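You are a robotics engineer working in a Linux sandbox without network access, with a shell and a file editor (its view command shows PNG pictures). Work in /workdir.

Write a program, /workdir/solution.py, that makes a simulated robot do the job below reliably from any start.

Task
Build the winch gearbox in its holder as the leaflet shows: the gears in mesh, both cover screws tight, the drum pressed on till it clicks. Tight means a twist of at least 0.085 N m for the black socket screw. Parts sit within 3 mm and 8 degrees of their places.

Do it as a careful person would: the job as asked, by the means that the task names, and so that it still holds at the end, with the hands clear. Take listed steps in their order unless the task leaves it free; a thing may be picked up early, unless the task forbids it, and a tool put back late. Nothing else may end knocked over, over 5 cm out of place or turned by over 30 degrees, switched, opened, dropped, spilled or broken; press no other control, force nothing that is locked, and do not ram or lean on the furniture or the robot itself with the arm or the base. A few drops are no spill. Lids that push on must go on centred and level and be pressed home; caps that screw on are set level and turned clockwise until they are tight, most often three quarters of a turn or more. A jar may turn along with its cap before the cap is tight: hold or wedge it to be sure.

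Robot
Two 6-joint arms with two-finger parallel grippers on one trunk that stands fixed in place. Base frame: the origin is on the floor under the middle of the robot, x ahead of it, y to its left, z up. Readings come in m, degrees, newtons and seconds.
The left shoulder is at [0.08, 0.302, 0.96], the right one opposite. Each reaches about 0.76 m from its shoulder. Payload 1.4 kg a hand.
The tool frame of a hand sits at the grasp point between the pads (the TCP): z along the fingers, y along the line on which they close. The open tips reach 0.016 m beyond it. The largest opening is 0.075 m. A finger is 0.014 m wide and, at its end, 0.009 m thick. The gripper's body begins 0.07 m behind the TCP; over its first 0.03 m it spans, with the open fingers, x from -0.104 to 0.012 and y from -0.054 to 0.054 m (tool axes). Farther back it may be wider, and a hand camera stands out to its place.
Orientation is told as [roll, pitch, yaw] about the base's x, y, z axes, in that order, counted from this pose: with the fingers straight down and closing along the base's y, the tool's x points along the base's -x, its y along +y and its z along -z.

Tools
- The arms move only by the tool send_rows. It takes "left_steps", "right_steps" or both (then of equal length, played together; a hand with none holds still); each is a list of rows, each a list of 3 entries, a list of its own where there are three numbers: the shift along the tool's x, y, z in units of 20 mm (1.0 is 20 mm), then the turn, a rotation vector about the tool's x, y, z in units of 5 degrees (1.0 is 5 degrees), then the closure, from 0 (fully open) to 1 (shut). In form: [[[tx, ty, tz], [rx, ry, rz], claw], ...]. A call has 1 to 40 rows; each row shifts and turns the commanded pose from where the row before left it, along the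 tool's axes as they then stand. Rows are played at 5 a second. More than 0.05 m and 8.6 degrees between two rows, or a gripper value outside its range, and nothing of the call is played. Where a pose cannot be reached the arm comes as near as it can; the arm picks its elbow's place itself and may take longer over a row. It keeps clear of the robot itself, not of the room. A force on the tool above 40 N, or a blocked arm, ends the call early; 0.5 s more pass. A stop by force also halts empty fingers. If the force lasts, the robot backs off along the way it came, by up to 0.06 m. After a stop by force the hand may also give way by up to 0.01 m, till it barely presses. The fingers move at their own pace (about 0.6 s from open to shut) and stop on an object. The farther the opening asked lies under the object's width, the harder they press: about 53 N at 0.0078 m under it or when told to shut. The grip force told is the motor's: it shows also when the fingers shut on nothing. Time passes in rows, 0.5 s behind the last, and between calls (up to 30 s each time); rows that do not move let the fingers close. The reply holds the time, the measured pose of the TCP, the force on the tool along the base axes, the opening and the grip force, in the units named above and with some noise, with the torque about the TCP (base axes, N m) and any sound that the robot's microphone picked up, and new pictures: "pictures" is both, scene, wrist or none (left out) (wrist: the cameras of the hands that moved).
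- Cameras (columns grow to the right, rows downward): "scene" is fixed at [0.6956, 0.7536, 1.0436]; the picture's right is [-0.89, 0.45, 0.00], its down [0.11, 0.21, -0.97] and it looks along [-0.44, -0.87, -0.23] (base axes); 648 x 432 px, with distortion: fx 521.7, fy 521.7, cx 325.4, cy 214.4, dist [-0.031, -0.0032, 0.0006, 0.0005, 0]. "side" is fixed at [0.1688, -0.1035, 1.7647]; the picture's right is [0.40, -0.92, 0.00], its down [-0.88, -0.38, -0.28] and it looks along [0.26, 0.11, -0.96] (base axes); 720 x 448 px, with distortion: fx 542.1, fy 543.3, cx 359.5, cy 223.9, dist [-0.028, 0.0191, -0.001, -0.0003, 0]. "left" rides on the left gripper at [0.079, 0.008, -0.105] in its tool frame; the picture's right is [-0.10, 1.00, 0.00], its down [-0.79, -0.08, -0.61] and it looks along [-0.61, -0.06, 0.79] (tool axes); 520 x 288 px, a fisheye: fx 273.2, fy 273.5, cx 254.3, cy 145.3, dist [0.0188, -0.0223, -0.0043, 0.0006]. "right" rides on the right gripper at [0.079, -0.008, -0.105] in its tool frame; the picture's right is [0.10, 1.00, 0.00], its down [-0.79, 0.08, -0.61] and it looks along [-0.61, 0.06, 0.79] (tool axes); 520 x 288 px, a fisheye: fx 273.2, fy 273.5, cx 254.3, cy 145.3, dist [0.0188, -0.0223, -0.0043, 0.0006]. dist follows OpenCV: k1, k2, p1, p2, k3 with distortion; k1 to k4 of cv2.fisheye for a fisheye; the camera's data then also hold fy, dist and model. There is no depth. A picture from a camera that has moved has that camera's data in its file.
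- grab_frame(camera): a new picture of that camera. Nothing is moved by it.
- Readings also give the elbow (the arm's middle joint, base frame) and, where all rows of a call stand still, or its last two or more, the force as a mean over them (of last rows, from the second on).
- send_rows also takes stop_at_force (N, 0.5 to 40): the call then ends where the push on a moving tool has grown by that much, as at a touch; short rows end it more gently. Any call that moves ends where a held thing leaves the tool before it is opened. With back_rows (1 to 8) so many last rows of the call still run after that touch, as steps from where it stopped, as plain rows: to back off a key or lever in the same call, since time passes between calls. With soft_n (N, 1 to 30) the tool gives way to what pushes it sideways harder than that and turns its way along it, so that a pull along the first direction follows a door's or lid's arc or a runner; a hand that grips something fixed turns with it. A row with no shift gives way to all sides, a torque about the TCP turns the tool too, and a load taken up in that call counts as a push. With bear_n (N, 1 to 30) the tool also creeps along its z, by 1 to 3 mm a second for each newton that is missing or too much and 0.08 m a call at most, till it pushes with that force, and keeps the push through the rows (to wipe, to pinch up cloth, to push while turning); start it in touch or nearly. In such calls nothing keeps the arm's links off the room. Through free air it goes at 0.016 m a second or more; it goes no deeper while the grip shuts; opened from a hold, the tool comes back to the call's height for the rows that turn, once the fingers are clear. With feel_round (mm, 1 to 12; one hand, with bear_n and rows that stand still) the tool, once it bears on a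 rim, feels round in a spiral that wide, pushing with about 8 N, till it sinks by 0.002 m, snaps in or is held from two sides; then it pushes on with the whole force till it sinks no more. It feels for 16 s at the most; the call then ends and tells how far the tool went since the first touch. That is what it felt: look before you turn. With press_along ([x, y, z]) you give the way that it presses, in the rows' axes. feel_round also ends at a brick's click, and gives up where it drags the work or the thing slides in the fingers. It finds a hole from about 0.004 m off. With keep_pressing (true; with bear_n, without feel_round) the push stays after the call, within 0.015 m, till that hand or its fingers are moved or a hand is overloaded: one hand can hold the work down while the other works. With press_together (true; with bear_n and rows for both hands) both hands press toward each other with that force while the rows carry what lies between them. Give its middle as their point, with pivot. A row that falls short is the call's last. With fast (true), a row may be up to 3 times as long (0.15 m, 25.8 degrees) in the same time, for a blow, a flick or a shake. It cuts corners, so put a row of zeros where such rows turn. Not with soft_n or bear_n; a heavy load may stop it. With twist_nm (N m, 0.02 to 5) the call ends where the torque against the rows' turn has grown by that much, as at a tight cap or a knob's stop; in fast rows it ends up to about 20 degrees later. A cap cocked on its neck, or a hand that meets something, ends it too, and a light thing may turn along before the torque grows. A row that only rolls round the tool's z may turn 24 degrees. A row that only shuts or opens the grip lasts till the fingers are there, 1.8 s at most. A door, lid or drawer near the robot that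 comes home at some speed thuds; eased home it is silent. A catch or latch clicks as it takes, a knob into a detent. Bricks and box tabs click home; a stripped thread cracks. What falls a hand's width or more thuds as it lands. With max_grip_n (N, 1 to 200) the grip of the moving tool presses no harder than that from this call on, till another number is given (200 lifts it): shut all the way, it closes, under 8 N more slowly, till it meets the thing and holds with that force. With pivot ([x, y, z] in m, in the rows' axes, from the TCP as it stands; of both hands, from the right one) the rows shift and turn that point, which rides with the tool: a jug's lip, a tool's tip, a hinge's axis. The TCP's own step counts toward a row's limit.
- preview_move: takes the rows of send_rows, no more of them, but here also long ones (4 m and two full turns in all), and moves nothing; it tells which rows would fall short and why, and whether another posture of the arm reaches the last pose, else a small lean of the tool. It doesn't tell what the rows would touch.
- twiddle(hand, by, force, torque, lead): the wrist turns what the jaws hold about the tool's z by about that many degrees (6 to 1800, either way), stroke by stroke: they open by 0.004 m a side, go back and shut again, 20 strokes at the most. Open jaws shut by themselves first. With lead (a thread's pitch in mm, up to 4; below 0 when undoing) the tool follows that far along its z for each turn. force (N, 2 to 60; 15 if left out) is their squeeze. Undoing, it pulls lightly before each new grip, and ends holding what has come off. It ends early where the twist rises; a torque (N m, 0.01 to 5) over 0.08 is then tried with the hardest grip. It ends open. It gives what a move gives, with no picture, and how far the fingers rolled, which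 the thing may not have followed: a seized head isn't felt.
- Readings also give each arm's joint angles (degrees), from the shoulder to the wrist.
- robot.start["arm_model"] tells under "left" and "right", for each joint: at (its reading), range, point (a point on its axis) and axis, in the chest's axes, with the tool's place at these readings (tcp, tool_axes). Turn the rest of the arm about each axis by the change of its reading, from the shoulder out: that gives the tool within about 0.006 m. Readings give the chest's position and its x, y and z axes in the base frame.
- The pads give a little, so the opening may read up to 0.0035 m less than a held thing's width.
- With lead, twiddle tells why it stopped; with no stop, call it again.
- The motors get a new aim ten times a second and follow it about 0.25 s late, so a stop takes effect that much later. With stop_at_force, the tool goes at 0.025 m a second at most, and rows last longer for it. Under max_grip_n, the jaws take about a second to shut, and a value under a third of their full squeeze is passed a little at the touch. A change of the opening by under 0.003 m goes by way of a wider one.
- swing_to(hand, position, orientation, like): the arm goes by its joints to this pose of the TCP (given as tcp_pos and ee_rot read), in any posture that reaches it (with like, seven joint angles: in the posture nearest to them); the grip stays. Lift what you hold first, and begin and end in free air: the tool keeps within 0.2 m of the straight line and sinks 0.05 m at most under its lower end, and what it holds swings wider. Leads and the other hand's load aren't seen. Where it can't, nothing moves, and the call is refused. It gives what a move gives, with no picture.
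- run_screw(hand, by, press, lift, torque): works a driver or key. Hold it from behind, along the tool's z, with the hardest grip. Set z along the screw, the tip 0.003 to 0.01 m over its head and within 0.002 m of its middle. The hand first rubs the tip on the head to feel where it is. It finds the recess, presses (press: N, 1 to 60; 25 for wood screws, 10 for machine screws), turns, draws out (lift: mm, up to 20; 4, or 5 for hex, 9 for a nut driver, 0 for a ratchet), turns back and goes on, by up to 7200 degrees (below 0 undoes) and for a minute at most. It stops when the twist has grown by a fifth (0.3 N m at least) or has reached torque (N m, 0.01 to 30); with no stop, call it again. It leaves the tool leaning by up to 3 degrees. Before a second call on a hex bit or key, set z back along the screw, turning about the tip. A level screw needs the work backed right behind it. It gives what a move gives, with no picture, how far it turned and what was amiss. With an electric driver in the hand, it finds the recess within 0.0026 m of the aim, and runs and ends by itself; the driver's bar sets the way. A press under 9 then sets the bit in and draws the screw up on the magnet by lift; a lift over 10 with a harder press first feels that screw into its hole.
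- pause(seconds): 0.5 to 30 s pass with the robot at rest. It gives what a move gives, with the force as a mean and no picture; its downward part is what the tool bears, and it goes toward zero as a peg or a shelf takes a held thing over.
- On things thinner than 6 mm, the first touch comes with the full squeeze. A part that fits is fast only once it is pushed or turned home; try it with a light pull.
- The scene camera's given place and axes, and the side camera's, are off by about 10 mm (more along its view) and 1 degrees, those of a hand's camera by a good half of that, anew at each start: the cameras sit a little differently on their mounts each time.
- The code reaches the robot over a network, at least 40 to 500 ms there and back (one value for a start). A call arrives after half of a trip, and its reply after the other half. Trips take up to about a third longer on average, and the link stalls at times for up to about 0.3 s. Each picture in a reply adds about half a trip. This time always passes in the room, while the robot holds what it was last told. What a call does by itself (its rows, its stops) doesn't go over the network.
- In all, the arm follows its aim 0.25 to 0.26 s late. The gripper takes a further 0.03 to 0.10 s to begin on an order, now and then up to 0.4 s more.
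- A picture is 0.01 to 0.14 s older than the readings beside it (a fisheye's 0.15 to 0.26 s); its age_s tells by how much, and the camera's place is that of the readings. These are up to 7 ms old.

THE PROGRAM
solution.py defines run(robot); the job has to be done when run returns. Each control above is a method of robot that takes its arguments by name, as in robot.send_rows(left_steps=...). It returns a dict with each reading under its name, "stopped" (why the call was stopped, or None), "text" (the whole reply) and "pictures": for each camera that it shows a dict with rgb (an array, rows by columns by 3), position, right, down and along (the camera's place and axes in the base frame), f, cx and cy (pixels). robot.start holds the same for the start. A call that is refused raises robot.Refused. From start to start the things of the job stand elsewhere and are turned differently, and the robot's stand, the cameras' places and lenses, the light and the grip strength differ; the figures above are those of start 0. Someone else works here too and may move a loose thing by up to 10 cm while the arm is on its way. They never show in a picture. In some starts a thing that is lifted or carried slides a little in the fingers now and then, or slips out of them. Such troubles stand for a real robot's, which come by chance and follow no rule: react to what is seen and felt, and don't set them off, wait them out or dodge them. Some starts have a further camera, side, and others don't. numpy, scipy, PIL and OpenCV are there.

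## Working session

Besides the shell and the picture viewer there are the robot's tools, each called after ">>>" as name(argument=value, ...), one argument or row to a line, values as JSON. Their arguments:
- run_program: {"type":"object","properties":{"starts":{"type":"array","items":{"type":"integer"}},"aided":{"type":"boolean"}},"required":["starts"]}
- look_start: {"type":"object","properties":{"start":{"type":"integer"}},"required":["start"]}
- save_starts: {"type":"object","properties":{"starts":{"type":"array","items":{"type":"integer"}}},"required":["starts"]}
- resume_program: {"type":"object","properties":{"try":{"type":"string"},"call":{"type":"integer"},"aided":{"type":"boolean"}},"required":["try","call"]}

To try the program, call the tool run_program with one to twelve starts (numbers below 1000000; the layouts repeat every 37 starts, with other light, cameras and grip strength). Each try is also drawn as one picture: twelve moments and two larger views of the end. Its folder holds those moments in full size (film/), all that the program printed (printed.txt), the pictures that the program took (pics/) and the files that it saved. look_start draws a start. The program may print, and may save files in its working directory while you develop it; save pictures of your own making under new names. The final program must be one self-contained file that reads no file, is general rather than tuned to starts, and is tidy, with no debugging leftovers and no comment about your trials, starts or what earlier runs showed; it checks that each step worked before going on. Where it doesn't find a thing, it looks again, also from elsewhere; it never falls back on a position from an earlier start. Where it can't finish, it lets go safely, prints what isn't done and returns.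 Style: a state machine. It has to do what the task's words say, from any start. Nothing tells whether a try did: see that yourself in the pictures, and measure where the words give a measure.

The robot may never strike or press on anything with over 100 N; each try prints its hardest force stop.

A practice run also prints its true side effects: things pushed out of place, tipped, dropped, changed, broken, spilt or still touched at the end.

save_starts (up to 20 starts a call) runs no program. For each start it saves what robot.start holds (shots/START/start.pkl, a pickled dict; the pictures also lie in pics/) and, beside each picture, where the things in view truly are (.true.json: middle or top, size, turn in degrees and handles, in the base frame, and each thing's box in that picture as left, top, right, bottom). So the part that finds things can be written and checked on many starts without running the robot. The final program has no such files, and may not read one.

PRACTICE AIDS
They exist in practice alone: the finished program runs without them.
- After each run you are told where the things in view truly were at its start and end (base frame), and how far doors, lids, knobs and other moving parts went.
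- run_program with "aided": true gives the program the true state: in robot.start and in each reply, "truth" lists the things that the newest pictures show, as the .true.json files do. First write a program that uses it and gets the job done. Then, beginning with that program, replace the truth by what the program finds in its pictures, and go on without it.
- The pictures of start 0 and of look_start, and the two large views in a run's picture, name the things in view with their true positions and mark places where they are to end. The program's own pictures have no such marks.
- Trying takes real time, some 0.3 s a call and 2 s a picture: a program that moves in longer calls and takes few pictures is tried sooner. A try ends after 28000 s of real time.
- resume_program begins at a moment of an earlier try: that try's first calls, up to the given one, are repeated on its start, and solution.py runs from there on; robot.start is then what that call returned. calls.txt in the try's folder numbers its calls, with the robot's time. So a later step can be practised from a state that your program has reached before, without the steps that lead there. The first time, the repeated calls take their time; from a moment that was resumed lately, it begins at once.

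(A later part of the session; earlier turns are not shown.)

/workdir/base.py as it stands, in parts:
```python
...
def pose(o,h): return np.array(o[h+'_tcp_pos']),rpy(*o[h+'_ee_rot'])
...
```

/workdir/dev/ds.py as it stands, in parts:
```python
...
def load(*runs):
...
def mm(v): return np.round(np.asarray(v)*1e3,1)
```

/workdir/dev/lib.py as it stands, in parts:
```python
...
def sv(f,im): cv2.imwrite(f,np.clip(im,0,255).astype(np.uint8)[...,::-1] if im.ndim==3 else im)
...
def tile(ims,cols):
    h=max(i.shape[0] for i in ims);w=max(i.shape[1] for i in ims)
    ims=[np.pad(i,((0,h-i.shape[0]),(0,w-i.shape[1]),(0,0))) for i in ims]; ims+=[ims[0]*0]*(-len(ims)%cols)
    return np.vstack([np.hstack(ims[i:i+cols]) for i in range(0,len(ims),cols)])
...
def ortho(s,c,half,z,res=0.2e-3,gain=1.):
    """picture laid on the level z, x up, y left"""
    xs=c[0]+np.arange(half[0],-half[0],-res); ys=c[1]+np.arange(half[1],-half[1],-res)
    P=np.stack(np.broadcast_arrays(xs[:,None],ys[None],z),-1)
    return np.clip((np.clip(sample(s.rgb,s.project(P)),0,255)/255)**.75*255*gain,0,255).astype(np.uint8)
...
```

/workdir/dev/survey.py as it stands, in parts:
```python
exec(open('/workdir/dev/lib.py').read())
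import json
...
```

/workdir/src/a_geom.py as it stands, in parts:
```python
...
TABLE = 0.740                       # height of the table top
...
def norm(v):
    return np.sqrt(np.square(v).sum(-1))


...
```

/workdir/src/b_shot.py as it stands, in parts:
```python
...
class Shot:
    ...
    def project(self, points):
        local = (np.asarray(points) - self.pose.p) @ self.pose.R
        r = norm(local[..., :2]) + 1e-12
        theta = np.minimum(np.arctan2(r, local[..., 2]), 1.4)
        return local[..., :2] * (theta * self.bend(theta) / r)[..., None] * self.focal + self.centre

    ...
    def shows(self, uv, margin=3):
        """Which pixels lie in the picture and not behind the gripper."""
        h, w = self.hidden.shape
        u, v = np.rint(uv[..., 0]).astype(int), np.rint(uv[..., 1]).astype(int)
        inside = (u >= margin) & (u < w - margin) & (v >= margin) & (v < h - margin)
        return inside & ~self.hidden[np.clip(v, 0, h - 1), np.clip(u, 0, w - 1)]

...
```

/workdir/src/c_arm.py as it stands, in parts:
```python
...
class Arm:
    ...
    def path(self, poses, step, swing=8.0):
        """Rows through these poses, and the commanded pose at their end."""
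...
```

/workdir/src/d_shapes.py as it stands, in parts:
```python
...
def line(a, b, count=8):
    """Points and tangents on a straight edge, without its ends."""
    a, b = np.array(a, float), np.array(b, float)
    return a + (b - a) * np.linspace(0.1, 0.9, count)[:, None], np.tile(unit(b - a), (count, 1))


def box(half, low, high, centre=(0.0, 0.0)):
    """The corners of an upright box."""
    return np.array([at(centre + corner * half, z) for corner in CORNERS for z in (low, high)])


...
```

View /tmp/m.png

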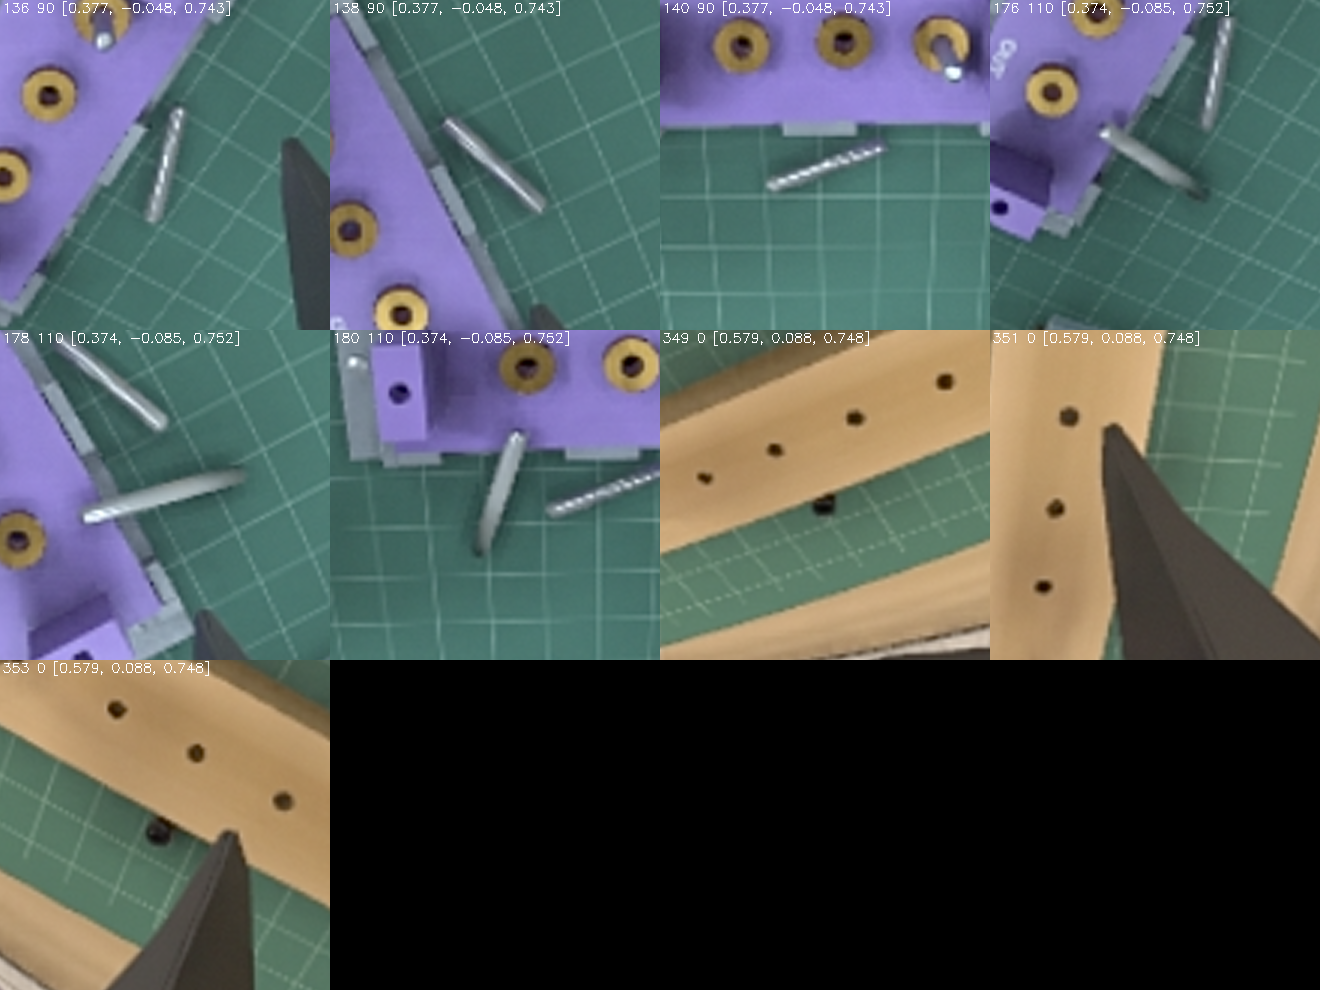

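```bash
cd /workdir && grep -h heard runs/032_start*/log.txt | cut -c1-150; cat > /tmp/v2.py <<'EOF'
import sys; sys.path.insert(0,'/workdir/dev')
from ds import *
S=load('031_start2','032_start1','030_start29')
ims=[]
C=[s for s in S if s.case and s.located and s.who[0] in('search','survey','orient','inspect','carry')]
def sc(s): 
    P=s.case@box((.037,.087),0,.012); return s.shows(s.project(P)).mean()-norm(s.pose.p-s.case.p)
C=sorted(C,key=lambda s:-sc(s))
for s in C[:40:10]:
    im=np.ascontiguousarray(ortho(s,s.case.p,(.05,.1),TABLE+.010,.3e-3))
    for x in range(-40,41,10): cv2.line(im,(0,int((50-x)/.3)),(8,int((50-x)/.3)),(255,255,0))
    for y in range(-90,91,10): cv2.line(im,(int((100-y)/.3),0),(int((100-y)/.3),8+6*(y%50==0)),(255,255,0))
    cv2.putText(im,f'{mm(s.pose.p-s.case.p)}',(2,325),0,.45,(255,255,255)); ims.append(im)
sv('/tmp/m.png',tile(ims,2))
print([t for t in S[0].truth if 'holder' in t['name']])
EOF
python3 /tmp/v2.py; grep -l holder shots/*/pics/*.true.json | head -3
```

```text
 378  890.6          thread sink touch 8 ('rel', array([-1.7,  1.4, 51.2])) F [-4.  4. -0.] w 28.20 STOP  heard: snap
 453 1115.6          thread sink touch 20 ('rel', array([ 0.4,  0.5, 52.3])) F [-0. -1.  2.] w 27.90 STOP  heard: snap
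[]
```

View /tmp/m.png

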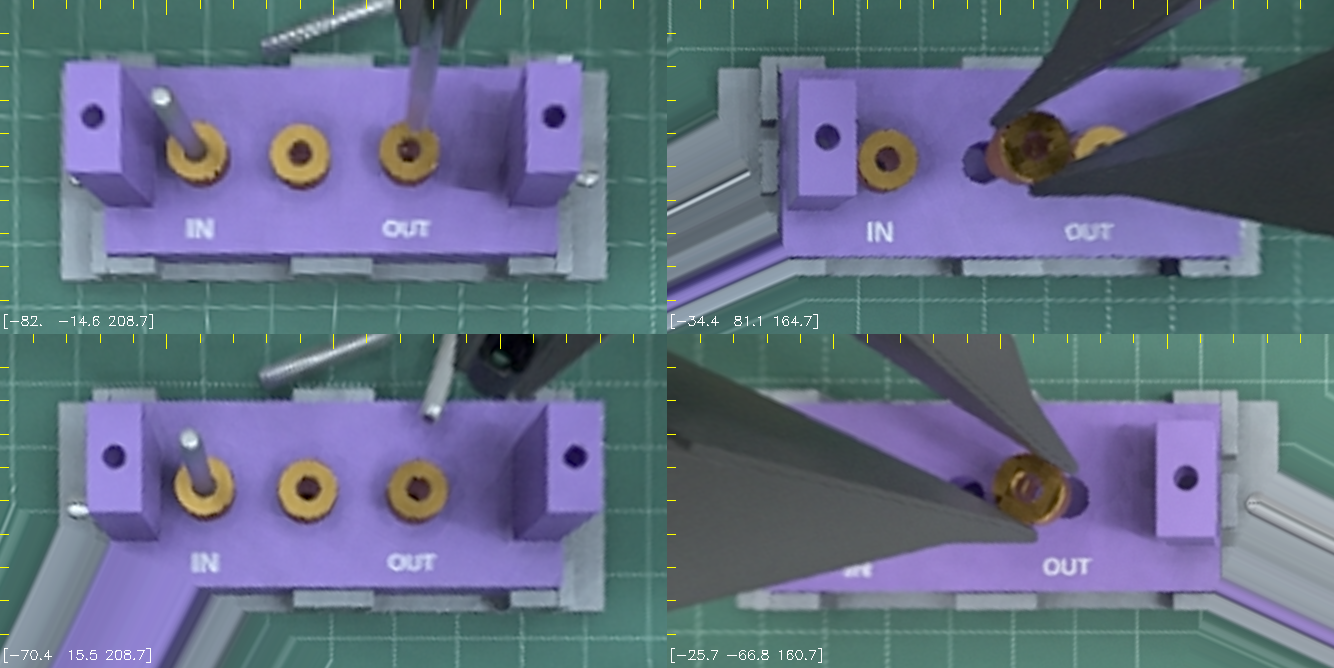

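```bash
cd /workdir && grep -h -B3 -A1 "torque grew" runs/032_start7/log.txt | cut -c1-170; grep -c "tighten roll" runs/032_start7/log.txt; grep -E "STROKE|FINAL" runs/031_start*/log.txt | sed -E 's/ +/ /g' | cut -c18-220 | head -44
```

```text
 326  827.5           tighten roll 8 [280.6  -2.1 806. ] F [ 1. -1. -1.] w 17.00  ('T', -0.04, -35) 
 327  828.5           tighten move 1 [280.   -2.6 806. ] F [ 1. -2. -0.] w 17.00   
 328  830.0           tighten set_opening 2 [279.7  -1.1 806.2] F [ 3. -3. -0.] w 7.50   
 329  836.6    STOP stopped in row 14 (left hand): the torque grew by the amount asked; the commanded pose is now the measured one
 329  836.6           tighten roll 55 [280.2  -2.  806.8] F [0. 0. 1.] w 7.60 STOP ('T', -0.01, -58) 
--
 436 1078.4           tighten roll 8 [ 280.9 -118.3  808.3] F [1. 1. 1.] w 17.20  ('T', -0.04, 39) 
 437 1079.5           tighten move 1 [ 279.7 -118.7  806.5] F [1. 0. 1.] w 17.20   
 438 1080.9           tighten set_opening 2 [ 279.3 -118.2  806.4] F [0. 0. 1.] w 7.70   
 439 1086.2    STOP stopped in row 11 (right hand): the torque grew by the amount asked; the commanded pose is now the measured one
 439 1086.2           tighten roll 60 [ 279.3 -118.3  806.4] F [-1.  0. -0.] w 7.90 STOP ('T', -0.01, 22) 
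50
og.txt: 296 761.2 STROKE 0 before ([0.01, -0.06, -0.02], 13.2, np.float64(83.4)) after ([0.04, -0.01, -0.06], 12.7, np.float64(-24.3)) ([0.33, 0.008, 0.79], 0, 58.0) pic yaw -24.30 [-1.2 1. 23.5]
og.txt: 302 774.8 FINAL 0.1 before ([0.07, -0.1, 0.02], 55.6, np.float64(84.3)) after ([0.06, 0.03, 0.05], 55.9, np.float64(45.3)) ([0.329, 0.008, 0.789], 0, 19.0) pic yaw 45.30 [ 0.2 0.9 24.7]
og.txt: 308 785.9 FINAL 0.15 before ([0.1, -0.04, -0.04], 55.9, np.float64(84.4)) after ([0.08, 0.03, 0.06], 55.6, np.float64(45.4)) ([0.329, 0.008, 0.789], 0, -21.0) pic yaw 45.40 [-1.8 -1.2 23.6]
og.txt: 314 796.9 FINAL 0.2 before ([-0.05, 0.06, -0.02], 55.8, np.float64(84.5)) after ([0.1, 0.0, 0.06], 56.1, np.float64(45.5)) ([0.33, 0.008, 0.789], 0, -58.0) pic yaw 45.50 [-1. -0.7 24.1]
og.txt: 341 838.4 STROKE 0 before ([-0.08, 0.01, -0.03], 11.7, np.float64(89.6)) after ([0.02, -0.03, 0.02], 11.6, np.float64(-19.3)) ([0.331, -0.108, 0.789], 0, 84.0) pic yaw -19.30 [-4.8 1.6 23.2]
og.txt: 347 847.6 STROKE 1 before ([-0.02, 0.07, -0.01], 9.0, np.float64(89.6)) after ([0.06, 0.0, 0.09], 9.2, np.float64(-19.4)) ([0.331, -0.108, 0.789], 0, -25.0) pic yaw -19.40 [-4. 1.5 23. ]
og.txt: 353 857.6 STROKE 2 before ([0.03, -0.04, 0.02], 13.6, np.float64(89.8)) after ([0.04, 0.01, 0.05], 13.2, np.float64(-19.6)) ([0.329, -0.108, 0.79], 1, -132.0) pic yaw -19.70 [-0.8 0.8 22.3]
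og.txt: 359 866.7 STROKE 3 before ([0.06, -0.01, 0.02], 11.4, np.float64(89.7)) after ([0.0, 0.03, 0.01], 11.4, np.float64(-19.8)) ([0.329, -0.108, 0.789], 0, 120.0) pic yaw -19.80 [-0.8 0.5 22.1]
og.txt: 365 876.1 STROKE 4 before ([-0.03, -0.04, -0.02], 12.7, np.float64(89.7)) after ([0.0, -0.06, 0.05], 12.8, np.float64(-19.4)) ([0.33, -0.108, 0.789], 0, 11.0) pic yaw -19.40 [-0.6 0.9 22.2]
og.txt: 371 886.2 STROKE 5 before ([0.01, 0.0, -0.01], 38.1, np.float64(89.7)) after ([-0.04, 0.06, 0.04], 37.8, np.float64(-19.5)) ([0.329, -0.108, 0.788], 0, -98.0) pic yaw -19.50 [-1.1 0.4 21.7]
og.txt: 377 896.0 STROKE 6 before ([-0.01, 0.01, 0.02], 12.1, np.float64(89.7)) after ([-0.02, 0.0, 0.02], 12.5, np.float64(-19.6)) ([0.329, -0.108, 0.787], 0, 152.0) pic yaw -19.60 [-0.8 0.6 21.8]
og.txt: 383 905.2 STROKE 7 before ([-0.01, -0.01, 0.01], 15.1, np.float64(89.7)) after ([0.02, 0.03, 0.03], 15.4, np.float64(-19.5)) ([0.33, -0.108, 0.787], 0, 44.0) pic yaw -19.60 [-0.7 0.9 21.6]
og.txt: 389 914.2 STROKE 8 before ([0.0, -0.01, -0.01], 13.7, np.float64(89.6)) after ([-0.06, 0.02, 0.03], 13.2, np.float64(-19.7)) ([0.329, -0.107, 0.788], 1, -63.0) pic yaw -19.70 [-0.2 0.6 22.1]
og.txt: 395 924.1 STROKE 9 before ([0.03, -0.01, 0.02], 12.1, np.float64(89.6)) after ([0.04, 0.0, 0.06], 12.6, np.float64(-19.7)) ([0.33, -0.108, 0.787], 0, -172.0) pic yaw -19.70 [-1.3 1.1 21.6]
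og.txt: 401 933.1 STROKE 10 before ([0.03, -0.07, 0.01], 15.0, np.float64(89.7)) after ([-0.08, 0.02, 0.06], 15.1, np.float64(-19.7)) ([0.329, -0.108, 0.787], 1, 79.0) pic yaw -19.70 [-1.2 0.7 22. ]
og.txt: 407 941.8 STROKE 11 before ([0.01, -0.01, -0.02], 18.6, np.float64(89.8)) after ([0.01, -0.02, -0.05], 19.0, np.float64(43.0)) ([0.331, -0.108, 0.788], 1, 36.0) pic yaw 43.00 [ 0.6 0. 22.1]
og.txt: 413 952.2 FINAL 0.12 before ([-0.02, 0.01, 0.02], 56.0, np.float64(90.0)) after ([-0.03, 0.0, 0.01], 56.3, np.float64(70.4)) ([0.33, -0.107, 0.787], 1, 32.0) pic yaw 70.40 [ 0.2 0. 23.8]
og.txt: 419 965.5 FINAL 0.25 before ([0.01, 0.0, -0.03], 56.2, np.float64(89.8)) after ([0.02, -0.03, 0.22], 56.1, np.float64(51.9)) ([0.33, -0.107, 0.787], 0, 28.0) pic yaw 51.90 [-0.2 0.4 24.2]
og.txt: 425 977.3 FINAL 0.4 before ([-0.02, 0.01, 0.0], 55.7, np.float64(90.0)) after ([-0.04, 0.0, 0.21], 55.7, np.float64(51.9)) ([0.33, -0.107, 0.788], 1, 28.0) pic yaw 51.90 [-0.6 0.3 23.5]
og.txt: 431 988.3 FINAL 0.7 before ([-0.02, 0.08, -0.04], 56.6, np.float64(90.0)) after ([-0.04, 0.02, 0.19], 56.4, np.float64(51.8)) ([0.33, -0.107, 0.787], 1, 28.0) pic yaw 51.80 [-0.3 0.5 23.8]
og.txt: 259 706.2 STROKE 0 before ([0.0, 0.02, 0.02], 12.1, np.float64(-34.3)) after ([0.04, -0.03, 0.03], 11.8, np.float64(-143.8)) ([0.279, 0.007, 0.789], 0, 125.0) pic yaw -143.70 [ 1. 0.3 23.9]
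og.txt: 265 716.8 STROKE 1 before ([0.02, -0.02, -0.01], 31.1, np.float64(-34.4)) after ([-0.07, -0.03, 0.03], 31.0, np.float64(-143.4)) ([0.28, 0.007, 0.789], 0, 16.0) pic yaw -143.40 [ 0.8 0.1 24. ]
og.txt: 271 727.5 STROKE 2 before ([0.03, 0.0, -0.03], 23.6, np.float64(-34.3)) after ([-0.09, -0.01, 0.06], 23.2, np.float64(-143.3)) ([0.279, 0.007, 0.789], 0, -94.0) pic yaw -143.30 [ 1.7 0.8 24.4]
og.txt: 277 739.0 STROKE 3 before ([-0.02, -0.03, -0.01], 30.4, np.float64(-34.4)) after ([0.0, -0.05, 0.02], 30.6, np.float64(-143.5)) ([0.28, 0.008, 0.788], 0, 157.0) pic yaw -143.40 [ 1.7 0.8 24.2]
og.txt: 283 749.8 STROKE 4 before ([0.07, -0.01, -0.01], 14.0, np.float64(-34.5)) after ([-0.03, -0.08, 0.05], 13.0, np.float64(-143.4)) ([0.28, 0.008, 0.788], 0, 53.0) pic yaw -143.50 [ 2.6 1. 25.1]
og.txt: 289 760.0 STROKE 5 before ([0.0, 0.01, -0.01], 14.4, np.float64(-34.4)) after ([-0.06, -0.04, 0.04], 14.4, np.float64(-143.7)) ([0.279, 0.007, 0.788], 0, -56.0) pic yaw -143.70 [ 1.7 0.7 23.6]
og.txt: 295 770.3 STROKE 6 before ([0.02, -0.03, -0.01], 15.2, np.float64(-34.5)) after ([0.03, -0.03, 0.05], 15.0, np.float64(-143.7)) ([0.28, 0.008, 0.787], 0, -172.0) pic yaw -143.70 [ 1.9 0.8 26.2]
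og.txt: 301 780.9 STROKE 7 before ([0.01, 0.02, 0.0], 15.5, np.float64(-34.4)) after ([-0.04, 0.0, 0.02], 16.1, np.float64(-143.6)) ([0.28, 0.008, 0.787], 0, 78.0) pic yaw -143.70 [ 1.8 0.8 24.4]
og.txt: 307 792.5 STROKE 8 before ([-0.01, 0.02, -0.01], 12.8, np.float64(-34.4)) after ([0.04, 0.08, 0.03], 12.5, np.float64(-143.9)) ([0.279, 0.008, 0.787], 0, -32.0) pic yaw -143.80 [ 0.9 0.3 24.3]
og.txt: 313 804.1 STROKE 9 before ([-0.02, 0.0, 0.03], 15.5, np.float64(-34.4)) after ([-0.03, -0.04, 0.04], 15.4, np.float64(-143.7)) ([0.279, 0.007, 0.787], 0, -139.0) pic yaw -143.80 [ 1.8 0.8 23.9]
og.txt: 319 816.0 STROKE 10 before ([0.0, -0.01, -0.01], 23.0, np.float64(-34.6)) after ([-0.01, 0.07, 0.05], 22.7, np.float64(-143.9)) ([0.279, 0.008, 0.786], 0, 114.0) pic yaw -143.80 [ 1.9 1.1 24.2]
og.txt: 325 826.5 STROKE 11 before ([0.01, 0.03, -0.01], 28.0, np.float64(-34.6)) after ([0.06, 0.02, -0.05], 28.3, np.float64(-106.5)) ([0.28, 0.008, 0.786], 0, 44.0) pic yaw -106.50 [ 1. 2.1 25.2]
og.txt: 331 838.4 FINAL 0.1 before ([0.0, 0.06, -0.02], 60.0, np.float64(-33.8)) after ([-0.02, 0.08, -0.02], 59.7, np.float64(-50.9)) ([0.28, 0.008, 0.786], 0, 40.0) pic yaw -50.90 [-0. 1.6 25.8]
og.txt: 337 852.7 FINAL 0.15 before ([0.04, -0.02, -0.04], 59.9, np.float64(-34.1)) after ([0.01, 0.01, 0.13], 60.0, np.float64(-60.1)) ([0.28, 0.008, 0.786], 0, 33.0) pic yaw -60.20 [ 0.2 1.9 26.9]
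og.txt: 343 866.9 FINAL 0.2 before ([0.09, 0.05, -0.07], 60.0, np.float64(-34.4)) after ([0.04, -0.01, -0.03], 60.5, np.float64(-65.4)) ([0.28, 0.008, 0.787], 0, 27.0) pic yaw -65.40 [-0.9 2.6 26.7]
og.txt: 590 2319.6 STROKE 0 before ([0.01, -0.03, 0.02], 40.5, np.float64(94.5)) after ([-0.02, 0.05, 0.04], 40.2, np.float64(-15.0)) ([0.276, -0.109, 0.791], 5, -36.0) pic yaw -14.90 [-2.5 -0.6 25.9]
og.txt: 596 2331.3 STROKE 1 before ([-0.01, 0.01, 0.02], 14.2, np.float64(94.5)) after ([0.03, 0.01, 0.05], 14.7, np.float64(-15.0)) ([0.29, -0.112, 0.793], 76, 105.0) pic yaw -14.90 [-2.1 -0. 25.4]
og.txt: 602 2343.3 STROKE 2 before ([-0.03, -0.05, 0.0], 0.0, np.float64(94.5)) after ([-0.03, 0.0, 0.01], 0.0, np.float64(-15.0)) ([0.291, -0.096, 0.792], 76, 92.0) pic yaw -14.90 [-2.7 -0.5 25.3]
og.txt: 608 2354.0 STROKE 3 before ([-0.01, -0.01, -0.01], 11.4, np.float64(94.6)) after ([-0.02, -0.02, 0.01], 11.2, np.float64(-15.1)) ([0.293, -0.087, 0.792], 75, -44.0) pic yaw -15.10 [-1.8 -0.4 26.8
og.txt: 614 2365.3 STROKE 4 before ([-0.01, -0.01, -0.02], 11.6, np.float64(94.3)) after ([-0.02, -0.04, 0.07], 11.4, np.float64(-14.9)) ([0.293, -0.087, 0.792], 75, -44.0) pic yaw -14.90 [-1.8 -0.5 25. 
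og.txt: 620 2377.3 STROKE 5 before ([-0.04, -0.01, -0.01], 34.1, np.float64(94.3)) after ([0.01, 0.02, 0.04], 34.7, np.float64(-15.1)) ([0.293, -0.087, 0.792], 75, -44.0) pic yaw -15.00 [-2.1 0.3 26. ]
og.txt: 626 2388.6 STROKE 6 before ([-0.03, -0.04, -0.07], 10.9, np.float64(94.2)) after ([-0.01, 0.0, 0.01], 10.3, np.float64(-15.3)) ([0.293, -0.087, 0.792], 75, -44.0) pic yaw -15.20 [-1.5 -0.4 25.2]
og.txt: 632 2399.5 STROKE 7 before ([-0.03, 0.01, 0.0], 9.6, np.float64(94.2)) after ([0.04, -0.01, 0.04], 9.1, np.float64(-15.1)) ([0.293, -0.087, 0.792], 75, -44.0) pic yaw -15.10 [-1.4 -0.1 26. ]
og.txt: 638 2411.2 STROKE 8 before ([-0.01, -0.02, 0.02], 34.8, np.float64(94.3)) after ([0.0, 0.01, 0.04], 34.2, np.float64(-15.0)) ([0.293, -0.087, 0.792], 75, -44.0) pic yaw -15.10 [-2.4 0.5 26.4]
```

```bash
cd /workdir && ls && wc -l src/*.py
```

```text
__pycache__
base.py
cal1.pkl
cal2.pkl
cal3.pkl
dev
ex
exp.py
fing.pkl
fing.py
fr.py
g1.pkl
g1.py
g2.py
grid0.py
grid1.py
k1.py
kin0.py
last.sh
lay.py
lay2.py
lg.sh
mk.sh
mont.py
pics
runs
shots
solution.py
src
src_v0
src_v1
src_v2
start0
t1.py
t2.py
t3.py
t4.py
t5.py
t6.py
v
vis0.py
  118 src/a_geom.py
  285 src/b_shot.py
  271 src/c_arm.py
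  204 src/d_shapes.py
   86 src/e_relief.py
  343 src/f_bench.py
  269 src/g_plan.py
  538 src/h_job.py
 2114 total
```

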